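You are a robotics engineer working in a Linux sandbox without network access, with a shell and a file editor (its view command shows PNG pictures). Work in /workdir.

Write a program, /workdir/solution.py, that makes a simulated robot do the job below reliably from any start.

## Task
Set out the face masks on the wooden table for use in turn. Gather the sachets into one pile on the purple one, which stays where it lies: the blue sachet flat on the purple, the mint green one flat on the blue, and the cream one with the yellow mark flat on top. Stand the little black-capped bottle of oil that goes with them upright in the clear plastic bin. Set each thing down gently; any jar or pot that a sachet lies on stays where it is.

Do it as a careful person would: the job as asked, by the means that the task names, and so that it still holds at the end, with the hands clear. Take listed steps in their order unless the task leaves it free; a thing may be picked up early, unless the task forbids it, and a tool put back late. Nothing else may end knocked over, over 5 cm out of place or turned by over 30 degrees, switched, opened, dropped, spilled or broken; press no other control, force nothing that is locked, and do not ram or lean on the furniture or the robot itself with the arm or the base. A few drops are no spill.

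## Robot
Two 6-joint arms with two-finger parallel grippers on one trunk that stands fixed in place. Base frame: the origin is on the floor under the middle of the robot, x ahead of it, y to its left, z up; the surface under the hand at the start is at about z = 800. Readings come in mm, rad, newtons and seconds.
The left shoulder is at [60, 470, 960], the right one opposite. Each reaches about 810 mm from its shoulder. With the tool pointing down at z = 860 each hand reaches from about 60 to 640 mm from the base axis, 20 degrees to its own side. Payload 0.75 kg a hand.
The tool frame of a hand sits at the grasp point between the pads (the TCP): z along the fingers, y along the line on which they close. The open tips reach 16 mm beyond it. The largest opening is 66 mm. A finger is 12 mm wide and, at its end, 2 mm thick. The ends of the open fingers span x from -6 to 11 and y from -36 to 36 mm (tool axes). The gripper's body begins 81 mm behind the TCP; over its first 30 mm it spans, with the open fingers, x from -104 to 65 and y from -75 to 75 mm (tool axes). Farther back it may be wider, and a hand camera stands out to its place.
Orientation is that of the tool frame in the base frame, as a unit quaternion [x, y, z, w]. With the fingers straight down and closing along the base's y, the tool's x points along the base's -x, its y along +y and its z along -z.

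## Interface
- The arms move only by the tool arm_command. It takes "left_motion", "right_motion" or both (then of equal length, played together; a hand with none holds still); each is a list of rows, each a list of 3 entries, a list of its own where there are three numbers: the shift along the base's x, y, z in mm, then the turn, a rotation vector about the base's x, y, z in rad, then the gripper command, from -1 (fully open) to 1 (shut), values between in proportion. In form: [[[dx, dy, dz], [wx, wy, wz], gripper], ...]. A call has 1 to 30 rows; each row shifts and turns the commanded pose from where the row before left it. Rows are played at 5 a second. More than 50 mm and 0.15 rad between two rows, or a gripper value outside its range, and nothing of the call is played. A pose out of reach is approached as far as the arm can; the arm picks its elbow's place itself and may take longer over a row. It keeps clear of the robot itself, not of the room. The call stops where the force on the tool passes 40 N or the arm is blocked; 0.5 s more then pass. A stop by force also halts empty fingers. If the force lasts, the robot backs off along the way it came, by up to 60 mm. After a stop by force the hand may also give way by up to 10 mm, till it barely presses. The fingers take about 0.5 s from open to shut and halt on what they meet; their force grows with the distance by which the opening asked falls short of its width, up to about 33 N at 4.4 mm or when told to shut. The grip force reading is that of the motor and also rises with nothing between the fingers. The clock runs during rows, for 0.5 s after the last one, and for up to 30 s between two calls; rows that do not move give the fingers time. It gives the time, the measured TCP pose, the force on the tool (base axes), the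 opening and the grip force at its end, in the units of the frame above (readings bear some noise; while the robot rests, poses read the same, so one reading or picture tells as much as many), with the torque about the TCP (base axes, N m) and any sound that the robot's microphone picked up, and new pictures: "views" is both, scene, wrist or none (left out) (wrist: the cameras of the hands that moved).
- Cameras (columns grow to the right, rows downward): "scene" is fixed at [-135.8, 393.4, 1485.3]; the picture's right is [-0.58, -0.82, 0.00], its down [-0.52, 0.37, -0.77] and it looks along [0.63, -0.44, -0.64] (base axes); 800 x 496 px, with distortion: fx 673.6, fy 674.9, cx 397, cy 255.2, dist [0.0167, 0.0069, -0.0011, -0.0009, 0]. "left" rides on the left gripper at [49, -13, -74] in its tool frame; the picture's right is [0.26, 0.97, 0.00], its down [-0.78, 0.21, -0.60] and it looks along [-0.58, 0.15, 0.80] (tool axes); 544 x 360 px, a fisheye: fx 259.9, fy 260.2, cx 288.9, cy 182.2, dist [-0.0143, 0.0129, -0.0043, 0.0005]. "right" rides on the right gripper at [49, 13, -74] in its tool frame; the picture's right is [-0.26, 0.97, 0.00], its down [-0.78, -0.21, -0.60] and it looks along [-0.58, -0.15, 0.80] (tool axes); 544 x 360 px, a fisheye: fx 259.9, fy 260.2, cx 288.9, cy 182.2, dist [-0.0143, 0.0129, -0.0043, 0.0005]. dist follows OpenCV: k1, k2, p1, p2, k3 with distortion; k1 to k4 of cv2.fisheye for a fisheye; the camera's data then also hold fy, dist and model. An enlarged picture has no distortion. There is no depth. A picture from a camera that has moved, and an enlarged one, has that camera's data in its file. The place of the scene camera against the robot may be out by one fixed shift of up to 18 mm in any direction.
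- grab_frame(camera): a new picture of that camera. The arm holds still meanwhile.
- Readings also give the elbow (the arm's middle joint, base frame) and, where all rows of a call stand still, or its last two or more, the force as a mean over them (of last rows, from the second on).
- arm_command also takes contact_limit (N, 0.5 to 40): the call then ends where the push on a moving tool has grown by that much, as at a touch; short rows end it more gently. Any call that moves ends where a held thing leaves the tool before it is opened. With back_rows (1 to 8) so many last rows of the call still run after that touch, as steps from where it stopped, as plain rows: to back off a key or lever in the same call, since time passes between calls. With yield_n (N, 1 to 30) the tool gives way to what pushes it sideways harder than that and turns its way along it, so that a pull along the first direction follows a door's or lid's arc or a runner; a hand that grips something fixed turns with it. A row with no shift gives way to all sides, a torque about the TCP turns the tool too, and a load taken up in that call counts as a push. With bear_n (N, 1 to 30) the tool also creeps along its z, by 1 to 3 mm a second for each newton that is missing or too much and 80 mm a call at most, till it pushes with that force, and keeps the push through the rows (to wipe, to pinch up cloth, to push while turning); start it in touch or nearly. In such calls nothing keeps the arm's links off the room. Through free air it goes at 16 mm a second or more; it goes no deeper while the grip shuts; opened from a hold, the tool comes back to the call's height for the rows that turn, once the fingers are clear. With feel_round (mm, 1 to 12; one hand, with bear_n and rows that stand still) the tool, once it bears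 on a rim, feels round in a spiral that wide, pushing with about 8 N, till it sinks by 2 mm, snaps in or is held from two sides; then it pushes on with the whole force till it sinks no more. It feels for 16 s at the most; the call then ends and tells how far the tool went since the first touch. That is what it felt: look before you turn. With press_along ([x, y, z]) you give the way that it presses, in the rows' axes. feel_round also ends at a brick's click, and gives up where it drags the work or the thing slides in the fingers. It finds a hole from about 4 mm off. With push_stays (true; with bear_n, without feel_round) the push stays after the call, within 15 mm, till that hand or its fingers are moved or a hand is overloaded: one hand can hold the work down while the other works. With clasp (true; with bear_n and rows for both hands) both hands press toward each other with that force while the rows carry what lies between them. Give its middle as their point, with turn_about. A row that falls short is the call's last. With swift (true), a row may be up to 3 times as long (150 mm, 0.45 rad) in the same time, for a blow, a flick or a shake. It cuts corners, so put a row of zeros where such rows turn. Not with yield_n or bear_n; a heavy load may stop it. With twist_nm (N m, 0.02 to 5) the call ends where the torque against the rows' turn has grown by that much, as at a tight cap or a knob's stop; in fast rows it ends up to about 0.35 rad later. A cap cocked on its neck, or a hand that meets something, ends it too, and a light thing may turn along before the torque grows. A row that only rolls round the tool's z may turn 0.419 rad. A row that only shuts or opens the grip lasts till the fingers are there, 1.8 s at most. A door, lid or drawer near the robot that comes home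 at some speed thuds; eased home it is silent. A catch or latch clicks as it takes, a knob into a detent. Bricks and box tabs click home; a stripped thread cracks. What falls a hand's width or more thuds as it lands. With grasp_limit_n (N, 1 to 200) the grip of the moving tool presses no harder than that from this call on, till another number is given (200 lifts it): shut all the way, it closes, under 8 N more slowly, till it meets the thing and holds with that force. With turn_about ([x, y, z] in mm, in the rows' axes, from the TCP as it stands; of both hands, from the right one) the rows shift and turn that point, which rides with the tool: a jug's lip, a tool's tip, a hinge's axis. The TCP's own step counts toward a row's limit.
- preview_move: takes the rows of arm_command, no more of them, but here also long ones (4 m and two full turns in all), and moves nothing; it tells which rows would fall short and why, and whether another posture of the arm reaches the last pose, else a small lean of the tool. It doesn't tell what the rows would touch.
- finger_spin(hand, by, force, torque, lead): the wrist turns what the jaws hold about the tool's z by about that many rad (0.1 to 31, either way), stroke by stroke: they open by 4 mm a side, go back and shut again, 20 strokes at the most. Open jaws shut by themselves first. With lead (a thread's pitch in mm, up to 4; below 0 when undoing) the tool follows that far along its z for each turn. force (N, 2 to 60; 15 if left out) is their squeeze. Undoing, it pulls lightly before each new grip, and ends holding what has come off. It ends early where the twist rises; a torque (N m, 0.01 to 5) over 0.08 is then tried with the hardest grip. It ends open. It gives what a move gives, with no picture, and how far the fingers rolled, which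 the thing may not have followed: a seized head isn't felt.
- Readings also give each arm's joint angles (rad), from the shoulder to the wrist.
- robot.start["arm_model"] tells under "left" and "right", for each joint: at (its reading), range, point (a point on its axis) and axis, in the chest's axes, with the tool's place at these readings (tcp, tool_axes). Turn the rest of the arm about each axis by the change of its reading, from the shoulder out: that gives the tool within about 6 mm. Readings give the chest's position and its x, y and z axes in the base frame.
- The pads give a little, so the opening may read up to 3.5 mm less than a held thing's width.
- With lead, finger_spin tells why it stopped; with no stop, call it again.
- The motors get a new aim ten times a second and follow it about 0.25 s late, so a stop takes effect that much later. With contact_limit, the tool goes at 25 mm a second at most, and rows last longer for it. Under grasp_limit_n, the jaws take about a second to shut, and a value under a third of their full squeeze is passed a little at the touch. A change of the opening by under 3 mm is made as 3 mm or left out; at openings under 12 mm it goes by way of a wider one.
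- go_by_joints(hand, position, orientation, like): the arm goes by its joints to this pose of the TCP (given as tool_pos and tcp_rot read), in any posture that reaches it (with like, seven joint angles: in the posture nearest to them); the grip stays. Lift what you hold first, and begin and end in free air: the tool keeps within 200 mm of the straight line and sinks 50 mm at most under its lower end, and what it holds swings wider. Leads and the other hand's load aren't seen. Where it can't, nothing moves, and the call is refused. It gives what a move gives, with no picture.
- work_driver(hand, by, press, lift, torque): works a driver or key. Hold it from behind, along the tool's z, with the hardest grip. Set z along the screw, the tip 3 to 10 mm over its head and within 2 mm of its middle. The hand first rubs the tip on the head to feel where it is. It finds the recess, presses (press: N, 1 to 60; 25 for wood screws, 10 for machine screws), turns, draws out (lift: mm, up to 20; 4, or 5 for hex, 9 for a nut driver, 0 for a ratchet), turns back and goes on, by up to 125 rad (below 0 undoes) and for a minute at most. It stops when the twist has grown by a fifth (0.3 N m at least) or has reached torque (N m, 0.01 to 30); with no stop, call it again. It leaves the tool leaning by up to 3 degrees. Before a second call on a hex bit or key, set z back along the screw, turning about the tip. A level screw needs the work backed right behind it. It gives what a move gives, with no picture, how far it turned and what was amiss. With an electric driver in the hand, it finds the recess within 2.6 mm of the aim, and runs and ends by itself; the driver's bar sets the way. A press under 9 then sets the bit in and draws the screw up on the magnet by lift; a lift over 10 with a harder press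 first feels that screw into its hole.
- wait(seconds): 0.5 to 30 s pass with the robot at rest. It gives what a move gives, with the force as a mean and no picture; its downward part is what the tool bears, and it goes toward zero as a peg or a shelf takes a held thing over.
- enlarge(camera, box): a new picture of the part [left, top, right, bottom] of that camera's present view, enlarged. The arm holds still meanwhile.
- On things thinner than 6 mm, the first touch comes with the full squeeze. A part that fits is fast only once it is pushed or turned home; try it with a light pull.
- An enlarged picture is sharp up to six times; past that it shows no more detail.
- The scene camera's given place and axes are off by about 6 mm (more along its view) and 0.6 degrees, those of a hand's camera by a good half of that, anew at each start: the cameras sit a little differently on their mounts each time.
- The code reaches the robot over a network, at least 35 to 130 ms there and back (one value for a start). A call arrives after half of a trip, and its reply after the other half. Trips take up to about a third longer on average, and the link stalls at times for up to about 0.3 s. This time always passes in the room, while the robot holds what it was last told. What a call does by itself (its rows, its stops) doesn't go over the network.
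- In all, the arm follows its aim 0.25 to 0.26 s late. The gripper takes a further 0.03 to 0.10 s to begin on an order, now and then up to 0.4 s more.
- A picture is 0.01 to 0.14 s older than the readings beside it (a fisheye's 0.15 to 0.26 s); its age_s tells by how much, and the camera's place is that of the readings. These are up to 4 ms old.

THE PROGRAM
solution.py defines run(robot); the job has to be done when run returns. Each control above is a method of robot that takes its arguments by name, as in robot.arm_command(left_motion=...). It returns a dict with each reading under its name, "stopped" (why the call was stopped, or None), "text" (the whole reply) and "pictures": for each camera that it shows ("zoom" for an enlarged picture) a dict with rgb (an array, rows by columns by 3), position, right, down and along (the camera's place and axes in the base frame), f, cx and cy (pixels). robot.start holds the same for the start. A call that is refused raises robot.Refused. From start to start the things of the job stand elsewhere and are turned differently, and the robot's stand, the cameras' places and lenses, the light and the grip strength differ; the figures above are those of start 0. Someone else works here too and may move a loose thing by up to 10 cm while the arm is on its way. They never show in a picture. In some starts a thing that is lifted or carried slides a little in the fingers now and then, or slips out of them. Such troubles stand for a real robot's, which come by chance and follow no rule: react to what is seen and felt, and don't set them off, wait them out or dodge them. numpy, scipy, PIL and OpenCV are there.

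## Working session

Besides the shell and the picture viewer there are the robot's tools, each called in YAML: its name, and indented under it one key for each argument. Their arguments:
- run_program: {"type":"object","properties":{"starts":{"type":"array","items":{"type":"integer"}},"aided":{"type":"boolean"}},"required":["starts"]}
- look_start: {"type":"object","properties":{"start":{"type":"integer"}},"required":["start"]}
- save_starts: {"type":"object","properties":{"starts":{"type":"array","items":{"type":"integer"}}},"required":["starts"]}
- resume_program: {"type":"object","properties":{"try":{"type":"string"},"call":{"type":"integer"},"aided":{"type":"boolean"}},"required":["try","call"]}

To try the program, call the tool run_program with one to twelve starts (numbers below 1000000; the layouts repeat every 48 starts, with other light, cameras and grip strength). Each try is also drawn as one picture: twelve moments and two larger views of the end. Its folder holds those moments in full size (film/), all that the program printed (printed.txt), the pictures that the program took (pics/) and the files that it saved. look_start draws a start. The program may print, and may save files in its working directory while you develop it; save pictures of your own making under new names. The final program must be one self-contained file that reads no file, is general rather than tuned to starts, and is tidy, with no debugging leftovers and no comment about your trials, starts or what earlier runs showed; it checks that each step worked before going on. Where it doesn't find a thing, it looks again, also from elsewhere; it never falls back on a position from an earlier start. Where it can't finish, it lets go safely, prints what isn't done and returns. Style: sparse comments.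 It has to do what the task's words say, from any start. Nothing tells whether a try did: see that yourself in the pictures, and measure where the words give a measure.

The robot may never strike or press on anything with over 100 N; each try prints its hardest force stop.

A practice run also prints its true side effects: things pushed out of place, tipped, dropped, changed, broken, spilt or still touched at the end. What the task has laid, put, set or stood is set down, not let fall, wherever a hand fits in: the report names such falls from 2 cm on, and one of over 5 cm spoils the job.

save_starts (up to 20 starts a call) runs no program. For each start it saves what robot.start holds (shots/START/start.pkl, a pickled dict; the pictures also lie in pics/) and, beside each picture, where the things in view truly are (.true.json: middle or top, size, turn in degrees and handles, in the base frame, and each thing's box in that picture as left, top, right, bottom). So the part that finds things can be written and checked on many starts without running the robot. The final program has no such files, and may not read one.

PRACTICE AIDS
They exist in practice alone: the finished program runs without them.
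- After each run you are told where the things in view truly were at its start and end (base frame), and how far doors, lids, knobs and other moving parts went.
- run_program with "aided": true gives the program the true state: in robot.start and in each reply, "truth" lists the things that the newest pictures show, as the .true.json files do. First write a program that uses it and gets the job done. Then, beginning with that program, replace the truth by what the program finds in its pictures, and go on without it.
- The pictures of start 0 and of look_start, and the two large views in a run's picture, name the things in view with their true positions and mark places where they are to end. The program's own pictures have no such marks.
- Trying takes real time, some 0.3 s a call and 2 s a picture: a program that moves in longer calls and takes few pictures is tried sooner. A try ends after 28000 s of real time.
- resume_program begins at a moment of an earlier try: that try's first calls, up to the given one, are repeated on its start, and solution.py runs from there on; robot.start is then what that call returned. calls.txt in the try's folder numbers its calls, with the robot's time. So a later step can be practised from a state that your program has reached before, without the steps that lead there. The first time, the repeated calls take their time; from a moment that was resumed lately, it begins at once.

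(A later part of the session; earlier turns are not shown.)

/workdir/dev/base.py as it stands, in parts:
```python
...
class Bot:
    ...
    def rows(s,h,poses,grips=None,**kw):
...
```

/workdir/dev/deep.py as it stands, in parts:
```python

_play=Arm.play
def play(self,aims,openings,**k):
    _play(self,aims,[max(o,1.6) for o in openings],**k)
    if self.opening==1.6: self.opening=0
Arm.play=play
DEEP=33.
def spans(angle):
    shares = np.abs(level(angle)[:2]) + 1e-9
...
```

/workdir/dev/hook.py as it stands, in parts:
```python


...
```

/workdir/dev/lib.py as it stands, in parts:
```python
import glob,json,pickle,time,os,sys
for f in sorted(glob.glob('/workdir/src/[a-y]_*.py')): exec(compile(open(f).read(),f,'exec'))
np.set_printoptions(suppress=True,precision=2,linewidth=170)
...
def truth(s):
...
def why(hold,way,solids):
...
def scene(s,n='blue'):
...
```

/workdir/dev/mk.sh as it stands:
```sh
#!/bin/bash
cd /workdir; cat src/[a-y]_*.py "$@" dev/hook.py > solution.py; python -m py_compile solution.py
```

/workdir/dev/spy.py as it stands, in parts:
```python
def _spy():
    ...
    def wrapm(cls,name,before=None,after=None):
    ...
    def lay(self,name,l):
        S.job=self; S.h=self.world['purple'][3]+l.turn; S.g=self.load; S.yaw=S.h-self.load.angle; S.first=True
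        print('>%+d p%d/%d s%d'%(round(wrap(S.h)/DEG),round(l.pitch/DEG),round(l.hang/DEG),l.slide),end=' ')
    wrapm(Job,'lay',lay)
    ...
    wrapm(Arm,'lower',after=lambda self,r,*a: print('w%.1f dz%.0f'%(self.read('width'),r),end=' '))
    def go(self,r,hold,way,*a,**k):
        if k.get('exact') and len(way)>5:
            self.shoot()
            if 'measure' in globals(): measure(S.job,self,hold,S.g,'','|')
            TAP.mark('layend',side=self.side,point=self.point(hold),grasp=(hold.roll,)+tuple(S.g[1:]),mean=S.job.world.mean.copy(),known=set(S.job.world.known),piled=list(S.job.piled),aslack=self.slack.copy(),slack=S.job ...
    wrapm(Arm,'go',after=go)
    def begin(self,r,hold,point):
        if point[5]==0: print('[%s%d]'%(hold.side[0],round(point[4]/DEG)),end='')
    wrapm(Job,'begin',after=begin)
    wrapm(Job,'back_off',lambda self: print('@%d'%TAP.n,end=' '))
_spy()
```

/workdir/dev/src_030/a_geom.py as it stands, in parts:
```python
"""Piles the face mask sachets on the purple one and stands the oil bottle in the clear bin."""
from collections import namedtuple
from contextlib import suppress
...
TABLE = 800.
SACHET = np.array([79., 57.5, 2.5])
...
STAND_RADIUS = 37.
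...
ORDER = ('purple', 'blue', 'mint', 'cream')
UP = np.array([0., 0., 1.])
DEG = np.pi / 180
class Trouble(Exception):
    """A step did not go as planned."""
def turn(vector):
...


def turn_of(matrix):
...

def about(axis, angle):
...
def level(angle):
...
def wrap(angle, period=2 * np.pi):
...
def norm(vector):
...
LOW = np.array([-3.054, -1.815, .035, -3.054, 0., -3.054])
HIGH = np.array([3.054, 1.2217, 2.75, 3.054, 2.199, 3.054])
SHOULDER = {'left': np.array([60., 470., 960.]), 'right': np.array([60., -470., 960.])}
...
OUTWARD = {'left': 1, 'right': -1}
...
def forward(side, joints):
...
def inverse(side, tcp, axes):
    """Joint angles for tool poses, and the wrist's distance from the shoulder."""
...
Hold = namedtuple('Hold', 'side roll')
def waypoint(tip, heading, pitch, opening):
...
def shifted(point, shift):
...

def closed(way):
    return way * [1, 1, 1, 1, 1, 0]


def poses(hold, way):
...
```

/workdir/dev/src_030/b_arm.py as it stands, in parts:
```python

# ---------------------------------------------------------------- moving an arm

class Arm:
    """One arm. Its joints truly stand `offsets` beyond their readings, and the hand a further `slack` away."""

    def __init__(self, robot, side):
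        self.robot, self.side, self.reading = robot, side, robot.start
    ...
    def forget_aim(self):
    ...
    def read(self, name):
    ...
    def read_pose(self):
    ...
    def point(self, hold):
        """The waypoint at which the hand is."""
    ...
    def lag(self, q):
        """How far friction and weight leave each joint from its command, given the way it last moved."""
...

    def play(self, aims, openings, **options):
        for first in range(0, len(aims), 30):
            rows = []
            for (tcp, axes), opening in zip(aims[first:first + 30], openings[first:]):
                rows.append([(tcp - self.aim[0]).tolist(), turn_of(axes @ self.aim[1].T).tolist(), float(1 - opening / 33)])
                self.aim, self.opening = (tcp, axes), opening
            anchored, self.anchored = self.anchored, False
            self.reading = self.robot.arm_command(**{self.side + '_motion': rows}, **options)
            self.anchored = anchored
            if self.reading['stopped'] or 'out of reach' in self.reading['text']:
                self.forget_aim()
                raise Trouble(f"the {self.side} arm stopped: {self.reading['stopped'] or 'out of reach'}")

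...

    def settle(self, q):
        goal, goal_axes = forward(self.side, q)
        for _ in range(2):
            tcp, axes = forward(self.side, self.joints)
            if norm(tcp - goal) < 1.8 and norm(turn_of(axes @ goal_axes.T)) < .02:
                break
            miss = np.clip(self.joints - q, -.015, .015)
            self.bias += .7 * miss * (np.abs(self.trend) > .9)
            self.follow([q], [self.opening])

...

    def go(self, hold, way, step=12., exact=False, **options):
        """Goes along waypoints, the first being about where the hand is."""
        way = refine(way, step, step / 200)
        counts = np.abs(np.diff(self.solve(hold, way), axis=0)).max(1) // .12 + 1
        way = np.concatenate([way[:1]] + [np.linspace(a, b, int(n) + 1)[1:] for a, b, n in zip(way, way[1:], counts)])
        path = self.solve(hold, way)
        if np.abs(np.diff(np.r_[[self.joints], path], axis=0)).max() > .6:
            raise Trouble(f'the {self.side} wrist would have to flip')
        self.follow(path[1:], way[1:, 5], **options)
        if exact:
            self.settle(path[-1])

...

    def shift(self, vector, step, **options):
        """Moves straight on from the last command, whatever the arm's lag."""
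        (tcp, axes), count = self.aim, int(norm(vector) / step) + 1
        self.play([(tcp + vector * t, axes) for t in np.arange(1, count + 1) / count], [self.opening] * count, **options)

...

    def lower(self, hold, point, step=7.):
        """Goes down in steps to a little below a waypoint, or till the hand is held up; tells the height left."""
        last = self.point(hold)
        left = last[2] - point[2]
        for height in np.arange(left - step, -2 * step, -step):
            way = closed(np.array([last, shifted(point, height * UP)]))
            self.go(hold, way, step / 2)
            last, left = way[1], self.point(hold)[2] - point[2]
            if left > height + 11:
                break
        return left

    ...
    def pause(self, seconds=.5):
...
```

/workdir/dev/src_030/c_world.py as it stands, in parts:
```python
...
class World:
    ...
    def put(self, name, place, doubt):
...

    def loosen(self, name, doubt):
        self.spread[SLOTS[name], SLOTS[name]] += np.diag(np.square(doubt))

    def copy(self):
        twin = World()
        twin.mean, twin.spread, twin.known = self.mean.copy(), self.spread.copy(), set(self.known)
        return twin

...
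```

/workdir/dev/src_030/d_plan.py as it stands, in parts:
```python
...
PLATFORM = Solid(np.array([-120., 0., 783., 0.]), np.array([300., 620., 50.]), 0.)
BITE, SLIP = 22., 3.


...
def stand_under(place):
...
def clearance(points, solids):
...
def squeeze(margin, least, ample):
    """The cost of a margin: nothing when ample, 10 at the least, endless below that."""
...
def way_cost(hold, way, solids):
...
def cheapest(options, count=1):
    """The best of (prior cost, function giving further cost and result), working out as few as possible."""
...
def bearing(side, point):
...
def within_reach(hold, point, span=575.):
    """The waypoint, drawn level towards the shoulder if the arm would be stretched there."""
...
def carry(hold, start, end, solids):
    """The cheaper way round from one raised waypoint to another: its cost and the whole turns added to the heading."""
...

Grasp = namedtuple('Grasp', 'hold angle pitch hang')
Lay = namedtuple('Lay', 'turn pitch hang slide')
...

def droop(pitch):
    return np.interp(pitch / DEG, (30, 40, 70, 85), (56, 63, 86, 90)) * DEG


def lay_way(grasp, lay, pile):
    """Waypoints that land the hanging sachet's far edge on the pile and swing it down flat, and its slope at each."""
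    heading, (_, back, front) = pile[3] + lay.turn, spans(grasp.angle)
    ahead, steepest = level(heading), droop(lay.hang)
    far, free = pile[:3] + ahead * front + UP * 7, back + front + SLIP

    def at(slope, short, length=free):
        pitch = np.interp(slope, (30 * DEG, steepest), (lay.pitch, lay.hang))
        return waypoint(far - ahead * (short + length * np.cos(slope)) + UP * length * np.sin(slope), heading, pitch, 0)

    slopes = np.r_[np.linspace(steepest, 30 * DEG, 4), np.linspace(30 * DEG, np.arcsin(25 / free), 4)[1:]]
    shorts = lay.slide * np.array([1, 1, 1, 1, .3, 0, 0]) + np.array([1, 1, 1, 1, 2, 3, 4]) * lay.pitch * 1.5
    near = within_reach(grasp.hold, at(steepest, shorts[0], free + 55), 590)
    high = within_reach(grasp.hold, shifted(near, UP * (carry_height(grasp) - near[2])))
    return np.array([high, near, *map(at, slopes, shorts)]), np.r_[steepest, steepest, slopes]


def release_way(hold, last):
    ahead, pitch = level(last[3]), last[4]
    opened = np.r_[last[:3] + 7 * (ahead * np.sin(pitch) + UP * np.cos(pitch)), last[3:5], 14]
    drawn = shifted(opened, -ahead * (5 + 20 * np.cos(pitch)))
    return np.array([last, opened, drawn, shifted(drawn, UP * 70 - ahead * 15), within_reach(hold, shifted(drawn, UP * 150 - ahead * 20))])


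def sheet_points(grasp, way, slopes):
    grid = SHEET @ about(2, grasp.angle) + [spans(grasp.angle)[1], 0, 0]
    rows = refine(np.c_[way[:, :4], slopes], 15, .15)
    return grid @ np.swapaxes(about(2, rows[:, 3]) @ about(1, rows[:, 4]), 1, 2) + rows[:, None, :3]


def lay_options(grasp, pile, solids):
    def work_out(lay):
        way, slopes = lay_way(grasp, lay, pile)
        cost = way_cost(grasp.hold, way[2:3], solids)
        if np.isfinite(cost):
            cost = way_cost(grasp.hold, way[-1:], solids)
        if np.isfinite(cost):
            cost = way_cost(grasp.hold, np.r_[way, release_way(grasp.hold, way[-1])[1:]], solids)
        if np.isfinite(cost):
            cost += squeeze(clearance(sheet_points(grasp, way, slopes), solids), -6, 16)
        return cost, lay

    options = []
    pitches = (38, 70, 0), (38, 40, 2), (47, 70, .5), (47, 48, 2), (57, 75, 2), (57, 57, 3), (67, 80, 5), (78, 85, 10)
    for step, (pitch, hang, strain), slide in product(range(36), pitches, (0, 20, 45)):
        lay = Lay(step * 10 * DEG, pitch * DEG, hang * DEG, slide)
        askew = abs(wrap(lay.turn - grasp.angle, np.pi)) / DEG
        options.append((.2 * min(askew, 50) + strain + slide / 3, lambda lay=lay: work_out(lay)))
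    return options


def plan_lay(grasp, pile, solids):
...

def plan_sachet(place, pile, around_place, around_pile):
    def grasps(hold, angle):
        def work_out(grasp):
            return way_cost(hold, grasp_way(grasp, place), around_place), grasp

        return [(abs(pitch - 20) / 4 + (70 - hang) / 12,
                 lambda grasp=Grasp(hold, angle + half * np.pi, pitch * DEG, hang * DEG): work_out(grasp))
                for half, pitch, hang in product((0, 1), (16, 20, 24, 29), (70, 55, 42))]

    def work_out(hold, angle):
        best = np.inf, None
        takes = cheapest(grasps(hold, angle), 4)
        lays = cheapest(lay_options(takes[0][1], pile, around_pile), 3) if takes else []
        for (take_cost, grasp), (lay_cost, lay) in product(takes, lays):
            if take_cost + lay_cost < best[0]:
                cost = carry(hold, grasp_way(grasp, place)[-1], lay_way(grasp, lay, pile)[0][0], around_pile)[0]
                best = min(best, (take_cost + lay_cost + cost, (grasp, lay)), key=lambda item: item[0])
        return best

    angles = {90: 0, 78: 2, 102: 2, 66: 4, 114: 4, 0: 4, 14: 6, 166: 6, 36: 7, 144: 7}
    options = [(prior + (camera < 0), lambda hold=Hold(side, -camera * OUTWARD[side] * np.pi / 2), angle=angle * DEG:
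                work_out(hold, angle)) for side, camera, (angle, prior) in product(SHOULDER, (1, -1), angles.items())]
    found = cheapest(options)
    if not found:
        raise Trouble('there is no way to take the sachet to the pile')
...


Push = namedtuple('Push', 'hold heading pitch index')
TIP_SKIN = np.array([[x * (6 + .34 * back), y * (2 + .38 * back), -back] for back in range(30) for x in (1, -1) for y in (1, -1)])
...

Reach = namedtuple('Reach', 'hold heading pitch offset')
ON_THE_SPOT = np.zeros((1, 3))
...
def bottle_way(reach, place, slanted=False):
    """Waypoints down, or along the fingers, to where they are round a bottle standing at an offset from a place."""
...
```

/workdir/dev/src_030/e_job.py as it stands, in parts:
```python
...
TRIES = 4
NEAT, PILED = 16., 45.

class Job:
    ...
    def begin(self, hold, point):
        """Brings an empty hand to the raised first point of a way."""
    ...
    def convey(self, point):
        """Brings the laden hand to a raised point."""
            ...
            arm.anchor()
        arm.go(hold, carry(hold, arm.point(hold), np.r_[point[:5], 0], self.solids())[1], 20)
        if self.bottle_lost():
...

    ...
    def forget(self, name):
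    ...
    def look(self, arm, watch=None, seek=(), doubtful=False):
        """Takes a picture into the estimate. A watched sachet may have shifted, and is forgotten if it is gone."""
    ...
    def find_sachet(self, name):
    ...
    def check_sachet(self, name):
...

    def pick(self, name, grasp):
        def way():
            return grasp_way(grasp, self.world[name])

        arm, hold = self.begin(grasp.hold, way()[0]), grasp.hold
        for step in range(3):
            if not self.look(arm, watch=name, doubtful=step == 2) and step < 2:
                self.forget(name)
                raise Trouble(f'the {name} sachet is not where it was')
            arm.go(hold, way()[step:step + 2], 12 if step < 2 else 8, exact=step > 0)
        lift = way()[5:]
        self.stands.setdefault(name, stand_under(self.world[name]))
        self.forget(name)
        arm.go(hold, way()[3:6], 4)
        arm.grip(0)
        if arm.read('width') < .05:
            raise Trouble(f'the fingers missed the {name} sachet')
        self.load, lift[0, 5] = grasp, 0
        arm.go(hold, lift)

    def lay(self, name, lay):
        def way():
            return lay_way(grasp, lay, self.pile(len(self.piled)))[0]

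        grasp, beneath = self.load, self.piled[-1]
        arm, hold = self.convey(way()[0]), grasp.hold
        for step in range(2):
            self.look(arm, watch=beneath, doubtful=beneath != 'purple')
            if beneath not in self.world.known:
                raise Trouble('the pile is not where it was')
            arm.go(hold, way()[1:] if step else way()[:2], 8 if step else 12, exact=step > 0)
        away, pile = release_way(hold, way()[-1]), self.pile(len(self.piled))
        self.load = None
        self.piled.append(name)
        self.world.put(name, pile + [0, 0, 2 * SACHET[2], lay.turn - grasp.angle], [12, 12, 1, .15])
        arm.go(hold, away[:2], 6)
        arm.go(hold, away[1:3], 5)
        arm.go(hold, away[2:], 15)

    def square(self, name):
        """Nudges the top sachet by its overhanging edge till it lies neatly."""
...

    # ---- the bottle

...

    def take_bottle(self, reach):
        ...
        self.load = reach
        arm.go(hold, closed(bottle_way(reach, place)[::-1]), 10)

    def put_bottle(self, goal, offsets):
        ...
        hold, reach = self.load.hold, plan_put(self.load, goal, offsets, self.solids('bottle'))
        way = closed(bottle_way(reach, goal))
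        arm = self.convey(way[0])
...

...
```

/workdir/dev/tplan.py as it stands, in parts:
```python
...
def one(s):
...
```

```bash
cd /workdir; python - <<'E'
import re
def sub(f,a,b,cnt=1):
    s=open(f).read(); assert s.count(a)>=1,(f,a); assert cnt==0 or s.count(a)==cnt,(f,a,s.count(a)); open(f,'w').write(s.replace(a,b))
def cut(f,a,b,new=''):
    s=open(f).read(); i=s.index(a); j=s.index(b,i); open(f,'w').write(s[:i]+new+s[j:])
A,B,W,D,J='src/a_geom.py','src/b_arm.py','src/c_world.py','src/d_plan.py','src/e_job.py'
sub(A,'from collections import namedtuple','import re\nfrom collections import namedtuple')
sub(B,'''# ---------------------------------------------------------------- moving an arm
''','''# ---------------------------------------------------------------- moving an arm

# The opening that holds a sachet lightly; under the full squeeze it would twist in the fingers.
PINCH = 1.6

''')
cut(B,'    def play(self','    def settle(self','''    def play(self, aims):
        """Leads the command through a list of (tcp, axes, opening)."""
        steps, rows, (tcp, axes) = [], [], self.aim
        for goal, goal_axes, opening in aims:
            shift, swing = goal - tcp, turn_of(goal_axes @ axes.T)
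            count = int(max(norm(shift) / 48, norm(swing) / .145)) + 1
            steps += [(tcp + shift * t, turn(swing * t) @ axes, opening) for t in np.arange(1, count + 1) / count]
            rows += [[(shift / count).tolist(), (swing / count).tolist(), float(1 - opening / 33)]] * count
            tcp, axes = goal, goal_axes
        done = min(len(rows), 30)
        anchored, self.anchored = self.anchored, False
        self.reading = self.robot.arm_command(**{self.side + '_motion': rows[:done]})
        self.aim, self.opening, stop = steps[done - 1][:2], steps[done - 1][2], self.reading['stopped']
        # A pad of a light pinch may lose touch for a moment, which the robot takes for a lost hold.
        unloaded = self.opening == PINCH and re.search(r'row (\\d+).*left the tool', stop or '')
        if unloaded:
            self.aim, done = self.read_pose(), int(unloaded[1])
        elif stop or 'out of reach' in self.reading['text']:
            self.forget_aim()
            raise Trouble(f"the {self.side} arm stopped: {stop or 'out of reach'}")
        else:
            self.anchored = anchored
        if steps[done:]:
            self.play(steps[done:])

    def follow(self, path, openings):
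        aims, before = [], self.joints
        for q, opening in zip(path, openings):
            self.trend, before = np.clip(self.trend + (q - before) / .002, -1, 1), q
            aims.append((*forward(self.side, q - self.lag(q)), opening))
        self.play(aims)

''')
sub(B,'def go(self, hold, way, step=12., exact=False, **options):','def go(self, hold, way, step=12., exact=False):')
sub(B,'self.follow(path[1:], way[1:, 5], **options)','self.follow(path[1:], way[1:, 5])')
cut(B,'    def shift(self','    def lower(self','''    def shift(self, vector, step):
        """Moves straight on from the last command, whatever the arm's lag."""
        (tcp, axes), count = self.aim, int(norm(vector) / step) + 1
        self.play([(tcp + vector * t, axes, self.opening) for t in np.arange(1, count + 1) / count])

    def grip(self, opening, rows=4):
        self.play([(*self.aim, value) for value in np.linspace(self.opening, opening, rows + 1)[1:]])

    def pinch(self):
        self.grip(PINCH, 1)
        self.pause()
        if self.read('width') > PINCH + 2:
            raise Trouble('the fingers have not closed on the sachet')

''')
sub(B,"way = closed(np.array([last, shifted(point, height * UP)]))","way = np.array([last, shifted(point, height * UP)])")
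cut(W,'    def loosen(','    def copy(')
# planning
sub(D,'BITE, SLIP = 22., 3.\n','')
cut(D,'Grasp = namedtuple','def droop(','''Grasp = namedtuple('Grasp', 'hold angle pitch hang draw')
Lay = namedtuple('Lay', 'turn pitch hang slide')
SHEET = np.stack(np.meshgrid(np.linspace(-79, 79, 14), np.linspace(-57.5, 57.5, 11), 0.), -1).reshape(-1, 3)
BITE, SLIP = 33., 3.


def spans(angle):
    """On a line through a sachet's middle, how far the rim and the pinch lie behind, and the foremost point ahead."""
    shares = np.abs(level(angle)[:2]) + 1e-9
    rim = min(*SACHET[:2] / shares, 95)
    return rim, rim - BITE, (SACHET[:2] - 4) @ shares + 4


def draw_needed(angle, place, stand):
    """How far a sachet has to be drawn off its stand for a finger to fit under it by the whole bite."""
    draw = STAND_RADIUS + 2.5 - spans(angle)[1] - (stand - place)[:3] @ level(place[3] + angle)
    return draw if draw > 2 else 0.


def carry_height(grasp):
    return TABLE + 125 + sum(spans(grasp.angle)[1:])


def pinch_way(grasp, place, back):
    """Waypoints that put one finger under a sachet's rim, up to `back` from its middle, and raise the rim."""
    heading, rim = place[3] + grasp.angle, spans(grasp.angle)[0]
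    ahead = level(heading)
    across = ahead * np.sin(grasp.pitch) + UP * np.cos(grasp.pitch)

    def lower_tip(forward, rise, opening):
        return waypoint(place[:3] + ahead * (forward - back) + UP * rise + across * opening / 2, heading, grasp.pitch, opening)

    inside = lower_tip(0, -8 - (rim - back) * np.tan(grasp.pitch - 5 * DEG) - .15 * (rim - SACHET[1]), 46)
    return np.array([shifted(inside, -ahead * (rim - back + 12)), inside, lower_tip(-1.5, 2, 26), lower_tip(1, 16, 14)])


def grasp_way(grasp, place):
    """Waypoints from above to the first pinch (0 to 5), and on up till the sachet hangs."""
    heading, (_, back, front) = place[3] + grasp.angle, spans(grasp.angle)
    ahead, entry = level(heading), pinch_way(grasp, place, back + grasp.draw)
    pinch = place[:3] - ahead * (back + grasp.draw)
    tipped = waypoint(pinch + UP * .7 * (back + grasp.draw + STAND_RADIUS) + ahead * 14, heading, grasp.pitch + 16 * DEG, PINCH)
    hanging = waypoint(pinch + UP * (back + front + 36) + ahead * 20, heading, grasp.hang, PINCH)
    high = shifted(hanging, UP * max(carry_height(grasp) - hanging[2], 0))
    return np.array([within_reach(grasp.hold, shifted(entry[0], UP * 130 - ahead * 25)), shifted(entry[0], UP * 60 - ahead * 8),
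                     *entry, tipped, within_reach(grasp.hold, hanging), within_reach(grasp.hold, high)])


def draw_way(grasp, place):
    """Waypoints that draw the pinched sachet back (0, 1), let it down (to 4) and take it more deeply."""
    back, draw = spans(grasp.angle)[1], -grasp.draw * level(place[3] + grasp.angle)
    first, second = pinch_way(grasp, place, back + grasp.draw), pinch_way(grasp, place + np.r_[draw, 0], back)
    held = opened(first[3], PINCH)
    return np.array([held, shifted(held, 1.07 * draw - 6 * UP), shifted(first[2], draw), shifted(second[1], draw), *second[1:]])


''')
sub(A,'''def closed(way):
    return way * [1, 1, 1, 1, 1, 0]''','''def opened(way, opening):
    return way * [1, 1, 1, 1, 1, 0] + [0, 0, 0, 0, 0, opening]''')
sub(D,'heading, pitch, 0)\n\n    slopes','heading, pitch, PINCH)\n\n    slopes')
cut(D,'def release_way(','def sheet_points(','''def release_way(hold, last):
    ahead, pitch = level(last[3]), last[4]
    loose = opened(shifted(last, 12 * (ahead * np.sin(pitch) + UP * np.cos(pitch))), 24)
    drawn = shifted(loose, -ahead * (BITE + 4) - 12 * UP)
    return np.array([last, loose, drawn, shifted(drawn, UP * 70 - ahead * 15), within_reach(hold, shifted(drawn, UP * 150 - ahead * 20))])


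''')
cut(D,'def plan_sachet(','    def work_out(hold, angle):','''def plan_sachet(place, stand, pile, around_place, around_pile):
    def grasps(hold, angle):
        def work_out(grasp):
            way = np.r_[grasp_way(grasp, place)[:6], draw_way(grasp, place), grasp_way(grasp, place)[6:]]
            return way_cost(hold, way, around_place) + squeeze(BITE - grasp.draw, 11, 17), grasp

        return [(abs(pitch - 20) / 4 + (70 - hang) / 12,
                 lambda grasp=Grasp(hold, turned, pitch * DEG, hang * DEG, draw_needed(turned, place, stand)): work_out(grasp))
                for turned, pitch, hang in product((angle, angle + np.pi), (16, 20, 24, 29), (70, 55, 42))]

''')
cut(D,'Push = namedtuple','Reach = namedtuple')
# job
sub(J,'NEAT, PILED = 16., 45.','PILED = 45.')
sub(J,'np.r_[point[:5], 0]','opened(point, arm.opening)')
cut(J,'    def pick(self','    # ---- the bottle','''    def pick(self, name, grasp):
        def way():
            return grasp_way(grasp, self.world[name])

        arm, hold = self.begin(grasp.hold, way()[0]), grasp.hold
        for step in range(2):
            if not self.look(arm, watch=name):
                self.forget(name)
                raise Trouble(f'the {name} sachet is not where it was')
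            arm.go(hold, way()[step:step + 2], exact=step > 0)
        self.look(arm)
        take, draw = way(), draw_way(grasp, self.world[name])
        self.stands.setdefault(name, stand_under(self.world[name]))
        self.forget(name)
        arm.go(hold, take[2:4], 8, exact=True)
        arm.go(hold, take[3:6], 4)
        if grasp.draw:
            arm.pinch()
            arm.go(hold, draw[:2], 4)
            arm.go(hold, draw[1:5], 4, exact=True)
            arm.go(hold, draw[4:], 4)
        arm.pinch()
        self.load = grasp
        arm.go(hold, opened(take[5:], PINCH))

    def lay(self, name, lay):
        def way():
            return lay_way(grasp, lay, self.pile(len(self.piled)))[0]

        grasp, beneath = self.load, self.piled[-1]
        arm, hold = self.convey(way()[0]), grasp.hold
        for step in range(2):
            self.look(arm, watch=beneath, doubtful=beneath != 'purple')
            if beneath not in self.world.known:
                raise Trouble('the pile is not where it was')
            arm.go(hold, way()[1:] if step else way()[:2], 8 if step else 12, exact=step > 0)
        away, pile = release_way(hold, way()[-1]), self.pile(len(self.piled))
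        self.load = None
        self.piled.append(name)
        self.world.put(name, pile + [0, 0, 2 * SACHET[2], lay.turn - grasp.angle], [12, 12, 1, .15])
        arm.go(hold, away[:2], 6)
        arm.go(hold, away[1:3], 5)
        arm.go(hold, away[2:], 15)

    def stack(self, name):
        if name not in self.piled:
            self.find_sachet(self.piled[-1])
            pile = self.pile(len(self.piled))
            if self.load:
                lay = plan_lay(self.load, pile, self.solids())
            else:
                self.find_sachet(name)
                place, solids = self.world[name], self.solids(name)
                stand = self.stands.get(name, stand_under(place))
                grasp, lay = plan_sachet(place, stand.place, pile, solids, solids + [stand])
                self.pick(name, grasp)
            self.lay(name, lay)
        self.check_sachet(name)
        miss = norm((self.world[name] - self.world[self.piled[-2]])[:2])
        if miss > PILED:
            raise Trouble(f'the {name} sachet lies {miss:.0f} mm off the pile')

''')
sub(J,'closed(bottle_way(reach, place)[::-1])','opened(bottle_way(reach, place)[::-1], 0)')
sub(J,'closed(bottle_way(reach, goal))','opened(bottle_way(reach, goal), 0)')
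E
cat dev/tplan.py
```

```text
exec(open('/workdir/dev/lib.py').read())
from multiprocessing import Pool
def one(s):
    W=truth(s); out='%2d'%s; t0=time.time()
    pile=W['purple'].copy()
    for i,n in enumerate(ORDER[1:]):
        base=[PLATFORM,cylinder(W['bottle'],16,83),Solid(W['bin'],BIN,15.)]+[Solid(W[k],SACHET,8.) for k in ORDER[i+2:]]
        st={k:cylinder(W[k],37,W[k][2]-802.5) for k in ORDER[1:]}
        try: g,l=plan_sachet(W[n],pile,base+[v for k,v in st.items() if k!=n],base+list(st.values()))
        except Trouble: out+=' | NONE'; continue
        finally: pile[2]+=5
        out+=' | %s%s f%3d h%+4d p%d/%d >%+4d a%2d p%d/%d s%2d'%(g.hold.side[0],'u' if g.hold.roll*OUTWARD[g.hold.side]<0 else 'd',round(g.angle/DEG)%180,round(wrap(W[n][3]+g.angle)/DEG),round(g.pitch/DEG),round(g.hang/DEG),round(wrap(pile[3]+l.turn)/DEG),round(abs(wrap(l.turn-g.angle,np.pi))/DEG),round(l.pitch/DEG),round(l.hang/DEG),l.slide)
        if os.environ.get('ONLY'): break
    return out+' %ds'%(time.time()-t0)
if __name__=='__main__':
    S=[int(a) for a in sys.argv[1:]] or range(48)
    with Pool(2) as p:
        for o in p.imap(one,S): print(o,flush=True)
```

```bash
cd /workdir; export OMP_NUM_THREADS=1 OPENBLAS_NUM_THREADS=1; sed -i 's/plan_sachet(W\[n\],pile,/plan_sachet(W[n],W[n],pile,/' dev/tplan.py; time python dev/tplan.py > view/plan.txt; cut -c1-150 view/plan.txt
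```

```text
 0 | ld f  0 h  +0 p20/70 > +56 a50 p78/85 s 0 | lu f 90 h -90 p20/70 > -84 a 0 p47/70 s 0 | lu f102 h -78 p20/70 > -74 a 2 p38/70 s 0 11s
 1 | ru f 90 h +90 p20/70 > +32 a20 p47/48 s45 | lu f 90 h -90 p20/70 > -68 a80 p47/48 s 0 | lu f 90 h -90 p20/70 > -18 a30 p57/57 s 0 9s
 2 | ru f 90 h +90 p20/70 > +51 a40 p38/40 s45 | lu f114 h -66 p20/70 > -69 a 4 p47/48 s 0 | lu f102 h -78 p20/70 > -69 a 8 p57/57 s 0 9s
 3 | ld f  0 h  +0 p20/70 > +28 a70 p47/48 s 0 | lu f 90 h -90 p20/70 >  -2 a10 p57/57 s 0 | lu f 90 h -90 p20/70 >  -2 a10 p57/57 s 0 9s
 4 | ld f  0 h  +0 p20/70 >  +1 a50 p47/48 s 0 | lu f 90 h -90 p29/70 > -49 a10 p57/57 s 0 | lu f 90 h -90 p20/70 > -49 a10 p47/48 s 0 9s
 5 | ru f 90 h +90 p20/70 > +36 a40 p47/48 s 0 | lu f 90 h -90 p20/70 > -14 a10 p57/57 s 0 | lu f 90 h -90 p20/70 > -14 a10 p57/57 s 0 9s
 6 | ld f  0 h  +0 p20/70 > +53 a60 p67/80 s 0 | lu f 90 h -90 p20/70 > -77 a20 p38/70 s 0 | lu f 90 h -90 p20/70 > -67 a30 p38/70 s 0 15s
 7 | ru f102 h+102 p20/70 > +30 a18 p67/80 s20 | lu f 90 h -90 p20/70 > -80 a80 p47/48 s 0 | lu f 90 h -90 p20/70 > -30 a30 p57/57 s 0 17s
 8 | lu f102 h -78 p20/70 >  -4 a32 p57/57 s 0 | lu f 90 h -90 p20/70 >  -4 a20 p57/57 s 0 | lu f 78 h-102 p20/70 >  -4 a 8 p57/57 s 0 9s
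 9 | NONE | lu f 90 h -90 p20/70 > -82 a20 p38/40 s 0 | lu f 90 h -90 p20/70 > -62 a 0 p38/40 s 0 7s
10 | ld f  0 h  +0 p20/70 > -10 a40 p57/57 s 0 | lu f144 h -36 p20/70 > -70 a16 p47/48 s 0 | lu f 90 h -90 p20/70 > -70 a70 p38/40 s 0 9s
11 | lu f102 h -78 p20/70 > -49 a 8 p57/57 s20 | lu f102 h -78 p20/70 > -59 a 2 p47/48 s 0 | lu f 90 h -90 p20/70 > -59 a10 p38/40 s 0 7s
12 | ru f 90 h +90 p20/70 > +54 a60 p47/48 s 0 | lu f 90 h -90 p20/70 > -86 a80 p57/57 s 0 | lu f 90 h -90 p20/70 >  -6 a 0 p57/57 s 0 8s
13 | lu f102 h -78 p20/70 > -78 a62 p38/40 s 0 | lu f 90 h -90 p20/70 > -48 a20 p57/57 s 0 | lu f 66 h-114 p20/70 > -58 a 6 p47/48 s 0 8s
14 | ld f  0 h  +0 p20/70 > +30 a90 p57/57 s20 | lu f 90 h -90 p20/70 > -70 a80 p47/48 s 0 | lu f 78 h-102 p20/70 > -10 a28 p57/57 s 0 8s
15 | lu f102 h -78 p20/70 > -59 a 2 p57/57 s 0 | lu f 90 h -90 p20/70 > -69 a 0 p47/48 s 0 | lu f 90 h -90 p20/70 > -69 a 0 p47/48 s 0 4s
16 | lu f102 h -78 p20/70 > -26 a82 p47/48 s 0 | lu f 90 h -90 p20/70 > -76 a60 p38/40 s 0 | lu f 90 h -90 p20/70 > -76 a60 p38/40 s 0 9s
17 | ru f 90 h +90 p20/70 > +40 a50 p47/48 s20 | lu f 90 h -90 p20/70 > -10 a 0 p57/57 s 0 | lu f 90 h -90 p20/70 > -10 a 0 p57/57 s 0 8s
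18 | ld f166 h -14 p20/70 > -17 a 6 p47/48 s 0 | lu f114 h -66 p20/70 > -57 a 6 p38/40 s 0 | lu f102 h -78 p20/70 > -57 a18 p47/48 s 0 8s
19 | rd f166 h -14 p20/70 >  +6 a16 p38/40 s 0 | ru f 78 h +78 p20/70 > +86 a28 p38/40 s 0 | lu f 90 h -90 p20/70 > -34 a20 p47/48 s20 8s
20 | ru f 90 h +90 p20/70 > +27 a60 p47/48 s 0 | lu f 90 h -90 p20/70 > -53 a20 p57/57 s 0 | lu f 90 h -90 p20/70 > -23 a10 p47/48 s 0 7s
21 | ru f 90 h +90 p20/70 > +42 a20 p38/40 s20 | lu f 90 h -90 p20/70 >-108 a10 p57/57 s 0 | lu f 90 h -90 p20/70 > -98 a20 p57/57 s 0 8s
22 | ld f166 h -14 p16/70 >  +2 a16 p38/40 s 0 | lu f 90 h -90 p20/70 > -38 a20 p57/57 s 0 | lu f 90 h -90 p20/70 > -18 a40 p47/48 s 0 9s
23 | rd f  0 h  +0 p20/70 > +22 a20 p38/40 s20 | lu f 90 h -90 p20/70 > -48 a 0 p47/48 s 0 | lu f 90 h -90 p20/70 > -48 a 0 p47/48 s 0 8s
24 | ru f 90 h +90 p24/70 > +62 a 0 p38/40 s20 | lu f 90 h -90 p20/70 > -48 a70 p57/57 s 0 | lu f 90 h -90 p20/70 > -48 a70 p57/57 s 0 9s
25 | ru f102 h+102 p20/70 > +19 a 8 p47/48 s45 | lu f 90 h -90 p20/70 > -71 a70 p38/40 s 0 | lu f 90 h -90 p20/70 > -21 a20 p47/48 s 0 9s
26 | ld f  0 h  +0 p20/70 > +24 a10 p57/57 s 0 | lu f 90 h -90 p20/70 > -56 a 0 p57/57 s 0 | lu f 90 h -90 p20/70 > -56 a 0 p38/40 s 0 5s
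27 | ld f  0 h  +0 p20/70 >  +4 a70 p38/40 s20 | lu f 90 h -90 p20/70 > -16 a40 p47/48 s20 | lu f 90 h -90 p20/70 > -16 a40 p47/48 s20 9s
28 | rd f  0 h  +0 p20/70 >  -6 a10 p38/40 s 0 | ru f 78 h +78 p20/70 > +14 a48 p47/48 s 0 | NONE 8s
29 | ru f 90 h +90 p20/70 > +34 a10 p38/40 s45 | lu f102 h -78 p20/70 > -66 a58 p38/40 s 0 | lu f 90 h -90 p20/70 > -66 a70 p38/40 s 0 9s
30 | ru f 90 h +90 p20/70 > +26 a50 p57/57 s 0 | lu f114 h -66 p20/70 > -64 a16 p38/40 s 0 | lu f 90 h -90 p20/70 > -64 a40 p47/48 s 0 8s
31 | ru f 90 h +90 p20/70 > +21 a20 p47/48 s 0 | ru f 78 h +78 p20/70 > +21 a 8 p47/48 s 0 | lu f 90 h -90 p20/70 > -29 a70 p47/48 s20 8s
32 | lu f102 h -78 p20/70 > -19 a42 p47/48 s 0 | lu f 90 h -90 p20/70 > -19 a30 p47/48 s 0 | lu f 90 h -90 p20/70 > -19 a30 p47/48 s 0 9s
33 | ld f166 h -14 p20/70 >  +4 a16 p38/40 s45 | lu f 90 h -90 p20/70 > -36 a20 p47/48 s20 | lu f 90 h -90 p20/70 > -26 a30 p47/48 s20 9s
34 | lu f102 h -78 p20/70 >  -3 a38 p57/57 s 0 | lu f102 h -78 p20/70 > -73 a32 p47/48 s 0 | lu f 90 h -90 p20/70 > -53 a 0 p47/48 s 0 7s
35 | rd f  0 h  +0 p20/70 > +25 a30 p57/57 s 0 | lu f 90 h -90 p20/70 > -85 a10 p57/57 s 0 | lu f 78 h-102 p20/70 >-105 a 2 p38/40 s 0 7s
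36 | ld f 14 h +14 p20/70 > +12 a16 p57/57 s 0 | lu f 90 h -90 p20/70 >-108 a 0 p47/70 s 0 | lu f 90 h -90 p20/70 >-108 a 0 p47/70 s 0 13s
37 | lu f102 h -78 p20/70 > -16 a42 p47/48 s20 | lu f 90 h -90 p20/70 > -66 a80 p38/40 s 0 | lu f 90 h -90 p20/70 > -66 a80 p38/40 s 0 9s
38 | lu f102 h -78 p20/70 > -42 a 2 p57/57 s20 | lu f 90 h -90 p20/70 > -62 a10 p47/48 s 0 | lu f 90 h -90 p20/70 > -52 a 0 p47/48 s 0 7s
39 | ru f 90 h +90 p20/70 > +37 a90 p47/48 s45 | lu f 90 h -90 p20/70 > -43 a10 p57/57 s 0 | lu f 90 h -90 p20/70 > -43 a10 p57/57 s 0 7s
40 | ru f 90 h +90 p20/70 > +80 a 0 p38/40 s 0 | ru f 78 h +78 p20/70 > +80 a12 p38/40 s20 | lu f 90 h -90 p20/70 > -40 a60 p38/40 s45 7s
41 | ru f 90 h +90 p20/70 > +38 a 0 p47/48 s 0 | lu f 90 h -90 p20/70 > -52 a90 p47/48 s20 | lu f 90 h -90 p20/70 > -32 a70 p47/48 s20 9s
42 | lu f102 h -78 p20/70 > -67 a 8 p38/40 s 0 | lu f 90 h -90 p20/70 > -77 a10 p38/40 s 0 | lu f 90 h -90 p20/70 > -77 a10 p38/40 s 0 5s
43 | ld f  0 h  +0 p20/70 >  +0 a80 p47/48 s 0 | lu f102 h -78 p20/70 >  +0 a22 p47/48 s 0 | lu f 78 h-102 p20/70 > -10 a 8 p47/48 s 0 9s
44 | lu f102 h -78 p20/70 > -16 a32 p57/57 s45 | lu f102 h -78 p20/70 > -56 a72 p38/40 s 0 | lu f 90 h -90 p20/70 > -16 a20 p47/48 s 0 10s
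45 | ru f 90 h +90 p20/70 > +25 a 0 p38/40 s45 | lu f 90 h -90 p20/70 > -35 a60 p57/57 s 0 | lu f 78 h-102 p20/70 > -15 a28 p47/48 s 0 9s
46 | ld f  0 h  +0 p20/70 > +40 a50 p57/57 s45 | lu f 90 h -90 p20/70 >  +0 a 0 p57/57 s 0 | lu f 90 h -90 p20/70 >  +0 a 0 p57/57 s 0 8s
47 | ld f  0 h  +0 p20/70 > +56 a30 p47/70 s 0 | lu f 90 h -90 p20/70 > -64 a 0 p57/75 s 0 | lu f 90 h -90 p20/70 > -64 a 0 p38/70 s 0 4s
real	3m39.738s
user	7m6.673s
sys	0m0.217s
```

```bash
cd /workdir; export OMP_NUM_THREADS=1 OPENBLAS_NUM_THREADS=1; cat > dev/whyplan.py <<'E'
exec(open('/workdir/dev/lib.py').read())
s,n=int(sys.argv[1]),sys.argv[2]
W,a,b=scene(s,n); pile=W['purple']+[0,0,5*(ORDER.index(n)-1),0]
print({k:np.round(np.r_[v[:3],v[3]/DEG]).astype(int).tolist() for k,v in W.items()})
for side,cam in product(SHOULDER,(1,-1)):
  hold=Hold(side,-cam*OUTWARD[side]*np.pi/2)
  for ang in (90,78,102,66,114,0,14,166,36,144):
    opts=[]
    for t,p,h in product((ang*DEG,ang*DEG+np.pi),(16,20,24,29),(70,55,42)):
        g=Grasp(hold,t,p*DEG,h*DEG,draw_needed(t,W[n],W[n])); opts.append((way_cost(hold,grasp_way(g,W[n]),a),g))
    c,g=min(opts,key=lambda o:o[0])
    if not np.isfinite(c): continue
    ls=[]
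    for pr,f in lay_options(g,pile,b):
        l=f.__defaults__[0]
        if l.slide: continue
        way,sl=lay_way(g,l,pile); j,span=inverse(side,*poses(hold,way[2:]))
        if span.max()<625 and np.isfinite(squeeze(min((j-LOW).min(),(HIGH-j).min()),0,1)): ls.append((span.max(),l,way,sl))
    print(side,cam,ang,'take %.1f'%c,len(ls),len(cheapest(lay_options(g,pile,b),3)))
    if ang in(90,0,102,166):
      for sp,l,way,sl in sorted(ls,key=lambda x:x[0])[:3]: print('    h%d p%d/%d'%(wrap(pile[3]+l.turn)/DEG,l.pitch/DEG,l.hang/DEG),why(hold,np.r_[way,release_way(hold,way[-1])[1:]],b),'sheet %d'%clearance(sheet_points(g,way,sl),b))
E
python dev/whyplan.py 9 blue & python dev/whyplan.py 28 cream > view/t.txt; wait; cat view/t.txt
```

```text
{'blue': [370, -84, 898, 0], 'cream': [380, 196, 856, 0], 'purple': [527, 90, 802, 208], 'mint': [580, 266, 856, 0], 'bottle': [400, 56, 840, 0], 'bin': [530, -134, 837, 90]}
left 1 102 take 1.4 56 0
    h-42 p38/40 jump 1.05 span 481 q5 0.06 lim 0.06(j4) table 27 body -25 fing -1 arm 50 sheet 17
    h-52 p38/40 jump 0.33 span 486 q5 0.25 lim 0.25(j4) table 27 body -5 fing -1 arm 50 sheet 18
    h-62 p38/40 jump 0.19 span 497 q5 0.44 lim 0.44(j4) table 27 body -2 fing -1 arm 50 sheet 11
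left -1 0 take 0.0 46 0
    h-42 p38/40 jump 5.61 span 489 q5 0.06 lim -0.03(j5) table 27 body -22 fing -8 arm 50 sheet 8
    h-32 p38/40 jump 0.35 span 490 q5 0.14 lim 0.14(j4) table 27 body -22 fing -6 arm 50 sheet 9
    h-21 p38/40 jump 0.15 span 498 q5 0.34 lim 0.34(j4) table 27 body -12 fing -8 arm 50 sheet 6
left -1 166 take 0.0 33 0
    h-42 p38/40 jump 5.62 span 499 q5 0.06 lim -0.07(j5) table 27 body -22 fing -11 arm 50 sheet 6
    h-32 p38/40 jump 0.37 span 500 q5 0.14 lim 0.14(j4) table 27 body -22 fing -9 arm 50 sheet 3
    h-52 p38/40 jump 6.13 span 504 q5 0.26 lim -0.02(j5) table 27 body -9 fing -7 arm 50 sheet 7
left -1 144 take 0.0 32 0
right 1 90 take 0.0 5 0
    h48 p38/40 jump 0.25 span 586 q5 0.09 lim 0.09(j4) table 27 body -3 fing 7 arm 29 sheet 7
    h58 p38/40 jump 0.29 span 587 q5 0.18 lim 0.18(j4) table 27 body -12 fing -13 arm 29 sheet 8
    h38 p38/40 jump 0.23 span 590 q5 0.27 lim 0.18(j1) table 27 body -2 fing 9 arm 29 sheet 4
right 1 78 take 0.0 4 0
right 1 102 take 0.0 4 0
    h48 p38/40 jump 0.27 span 594 q5 0.08 lim 0.08(j4) table 27 body -5 fing 7 arm 29 sheet 1
    h58 p38/40 jump 0.30 span 596 q5 0.18 lim 0.15(j1) table 27 body -12 fing -14 arm 29 sheet 4
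    h38 p38/40 jump 0.28 span 598 q5 0.27 lim 0.13(j1) table 27 body -3 fing 9 arm 29 sheet 0
right 1 66 take 1.3 3 0
right -1 0 take 0.0 7 0
    h48 p38/40 jump 0.84 span 593 q5 0.05 lim 0.05(j4) table 27 body -22 fing 9 arm 29 sheet 14
    h58 p38/40 jump 0.36 span 594 q5 0.16 lim -0.05(j5) table 27 body -16 fing -15 arm 30 sheet 18
    h38 p38/40 jump 0.24 span 597 q5 0.26 lim 0.18(j1) table 27 body -14 fing 7 arm 30 sheet 22
right -1 14 take 0.0 6 0
right -1 166 take 0.0 6 0
    h48 p38/40 jump 0.94 span 600 q5 0.05 lim 0.05(j4) table 27 body -25 fing 9 arm 29 sheet 17
    h58 p38/40 jump 6.12 span 601 q5 0.16 lim -0.09(j5) table 27 body -17 fing -14 arm 30 sheet 22
    h38 p38/40 jump 0.29 span 603 q5 0.26 lim 0.12(j1) table 27 body -15 fing 7 arm 30 sheet 14
right -1 36 take 1.5 5 0
right -1 144 take 1.0 5 0
{'blue': [320, -246, 898, 0], 'cream': [330, 34, 856, 0], 'mint': [530, 104, 856, 0], 'purple': [628, -98, 802, 164], 'bottle': [350, -106, 840, 0], 'bin': [478, -309, 837, 256]}
left 1 90 take 0.0 0 0
left 1 78 take 0.0 0 0
left 1 102 take 0.0 0 0
left 1 66 take 0.0 0 0
right 1 78 take 11.1 19 3
```

```bash
cd /workdir; export OMP_NUM_THREADS=1 OPENBLAS_NUM_THREADS=1; cat > dev/ed.py <<'E'
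def sub(f,a,b,cnt=1):
    s=open(f).read(); assert s.count(a)>=1,(f,a); assert cnt==0 or s.count(a)==cnt,(f,a,s.count(a)); open(f,'w').write(s.replace(a,b))
def cut(f,a,b,new=''):
    s=open(f).read(); i=s.index(a); j=s.index(b,i); open(f,'w').write(s[:i]+new+s[j:])
A,B,V,W,X,D,J=['/workdir/src/'+n+'.py' for n in 'a_geom b_arm c_vision c_world c_x_search d_plan e_job'.split()]
E
python - <<'E'
exec(open('dev/ed.py').read())
sub(D,"Lay = namedtuple('Lay', 'turn pitch hang slide')","Lay = namedtuple('Lay', 'turn pitch hang slide offset')")
sub(D,"far, free = pile[:3] + ahead * front + UP * 7, back + front + SLIP","far, free = pile[:3] + about(2, heading) @ lay.offset + ahead * front + UP * 7, back + front + SLIP")
cut(D,'def lay_options(','Reach = namedtuple','''def lay_options(grasp, pile, solids, wide):
    """Ways to lay a sachet; the wide choice lets it lie a little off the pile's middle."""
    def work_out(lay):
        way, slopes = lay_way(grasp, lay, pile)
        cost = way_cost(grasp.hold, way[2:3], solids)
        if np.isfinite(cost):
            cost = way_cost(grasp.hold, way[-1:], solids)
        if np.isfinite(cost):
            cost = way_cost(grasp.hold, np.r_[way, release_way(grasp.hold, way[-1])[1:]], solids)
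        if np.isfinite(cost):
            cost += squeeze(clearance(sheet_points(grasp, way, slopes), solids), -6, 16)
        return cost, lay

    options = []
    pitches = (38, 70, 0), (38, 40, 2), (47, 70, .5), (47, 48, 2), (57, 75, 2), (57, 57, 3), (67, 80, 5), (78, 85, 10)
    offsets = [15 * level(k * np.pi / 3) for k in range(6)] if wide else [np.zeros(3)]
    for step, (pitch, hang, strain), slide, offset in product(range(36), pitches, (0, 20, 45), offsets):
        lay = Lay(step * 10 * DEG, pitch * DEG, hang * DEG, slide, offset)
        askew = abs(wrap(lay.turn - grasp.angle, np.pi)) / DEG
        if abs(wrap(pile[3] + lay.turn - bearing(grasp.hold.side, pile))) < 110 * DEG:
            options.append((.2 * min(askew, 50) + strain + slide / 3, lambda lay=lay: work_out(lay)))
    return options


def plan_lay(grasp, pile, solids):
    for wide in (False, True):
        for _, lay in cheapest(lay_options(grasp, pile, solids, wide)):
            return lay
    raise Trouble('there is no way to lay the sachet on the pile')


def plan_sachet(place, stand, pile, around_place, around_pile):
    def grasps(hold, angle):
        def work_out(grasp):
            way = np.r_[grasp_way(grasp, place)[:6], draw_way(grasp, place), grasp_way(grasp, place)[6:]]
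            return way_cost(hold, way, around_place) + squeeze(BITE - grasp.draw, 11, 17), grasp

        return [(abs(pitch - 20) / 4 + (70 - hang) / 12,
                 lambda grasp=Grasp(hold, turned, pitch * DEG, hang * DEG, draw_needed(turned, place, stand)): work_out(grasp))
                for turned, pitch, hang in product((angle, angle + np.pi), (16, 20, 24, 29, 34), (70, 55, 42))]

    def work_out(hold, angle):
        best = np.inf, None
        takes = cheapest(grasps(hold, angle), 4)
        lays = cheapest(lay_options(takes[0][1], pile, around_pile, wide), 12 if wide else 3) if takes else []
        for (take_cost, grasp), (lay_cost, lay) in product(takes, lays):
            if take_cost + lay_cost < best[0]:
                cost = carry(hold, grasp_way(grasp, place)[-1], lay_way(grasp, lay, pile)[0][0], around_pile)[0]
                best = min(best, (take_cost + lay_cost + cost, (grasp, lay)), key=lambda item: item[0])
        return best

    angles = {90: 0, 78: 2, 102: 2, 66: 4, 114: 4, 0: 4, 14: 6, 166: 6, 36: 7, 144: 7}
    options = [(prior + (camera < 0), lambda hold=Hold(side, -camera * OUTWARD[side] * np.pi / 2), angle=angle * DEG:
                work_out(hold, angle)) for side, camera, (angle, prior) in product(SHOULDER, (1, -1), angles.items())]
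    for wide in (False, True):
        for cost, plan in cheapest(options):
            return (*plan, cost)
    raise Trouble('there is no way to take the sachet to the pile')


''')
E
python - <<'E'
import re
s=open('/workdir/dev/tplan.py').read()
s=s.replace("W=truth(s); out","W=truth(s); rng=np.random.default_rng(s)\n    if s>=48:\n        d=rng.normal(0,6,2)\n        for k in W: W[k][:2]+=d+rng.normal(0,2,2); W[k][3]+=rng.normal(0,.02)\n    out")
s=s.replace("g,l=plan_sachet","g,l,c=plan_sachet").replace("l.slide)\n","l.slide)+' c%d%s'%(c,'W'*int(norm(l.offset)>0))\n")
open('/workdir/dev/tplan.py','w').write(s)
E
time python dev/tplan.py 9 28 57 76 40 88
```

```text
 9 | lu f102 h -78 p20/70 > -72 a22 p57/57 s 0 c20W | lu f 90 h -90 p20/70 > -82 a20 p38/40 s 0 c10 | lu f 90 h -90 p20/70 > -62 a 0 p38/40 s 0 c2 28s
28 | rd f  0 h  +0 p20/70 >  -6 a10 p38/40 s 0 c12 | ru f 78 h +78 p20/70 > +14 a48 p47/48 s 0 c16 | ru f 78 h +78 p34/70 > +14 a48 p47/48 s 0 c32 8s
57 | lu f102 h -78 p20/70 > -73 a22 p57/57 s 0 c24W | lu f 78 h-101 p29/70 > -83 a 8 p57/57 s 0 c11 | lu f 90 h -90 p20/70 > -63 a 0 p38/40 s 0 c2 27s
76 | rd f  0 h  +1 p20/70 >  +3 a20 p38/40 s 0 c12 | ru f 78 h +77 p20/70 > +13 a48 p47/48 s 0 c19 | ru f 78 h +80 p34/70 > +13 a48 p47/48 s 0 c33 8s
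40 | ru f 90 h +90 p20/70 > +80 a 0 p38/40 s 0 c8 | ru f 78 h +78 p20/70 > +80 a12 p38/40 s20 c16 | ru f 78 h +78 p34/70 > +80 a12 p38/40 s20 c31 8s
88 | ru f 90 h +90 p20/70 > +81 a 0 p38/40 s 0 c5 | ru f 90 h +88 p20/70 > +81 a 0 p38/40 s 0 c11 | ru f 78 h +77 p34/70 > +81 a12 p38/40 s 0 c27 6s
real	0m45.179s
user	1m27.724s
sys	0m0.130s
```

```bash
cd /workdir; export OMP_NUM_THREADS=1 OPENBLAS_NUM_THREADS=1; python - <<'E'
exec(open('dev/ed.py').read())
sub(D,"""        for cost, plan in cheapest(options):
            return (*plan, cost)""","""        for _, plan in cheapest(options):
            return plan""")
sub('dev/tplan.py',"g,l,c=plan_sachet","g,l=plan_sachet")
sub('dev/tplan.py',"%(c,","%(LAST[0][0],")
sub('dev/tplan.py',"def one(s):","_ch=cheapest\ndef cheapest(*a):\n    global LAST\n    r=_ch(*a); LAST=r; return r\ndef one(s):")
cut('dev/spy.py',"    def begin(self,r,hold,point):","    wrapm(Job,'back_off'")
cut('dev/spy.py',"    def go(self,r,hold,way","    wrapm(Job,'back_off'","""    _play=Arm.play
    def play(self,aims):
        if 'left the tool' in (self.reading.get('stopped') or '') and self.opening==PINCH: print('~%d'%TAP.n,end=' ')
        _play(self,aims)
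    Arm.play=play
    wrapm(Arm,'pinch',after=lambda self,r: print('w%.1f/%d'%(self.read('width'),self.read('finger_force')),end=' '))
""")
sub('dev/spy.py',"round(l.hang/DEG),l.slide),end=' ')","round(l.hang/DEG),l.slide)+'W'*int(norm(l.offset)>0),end=' ')")
E
cat > dev/nobottle.py <<'E'

Job.stand_bottle=lambda self: None
E
dev/mk.sh dev/nobottle.py dev/spy.py; nohup python dev/tplan.py $(seq 48 143) > view/plan2.txt 2>&1 &
```

```text
(no output)
```

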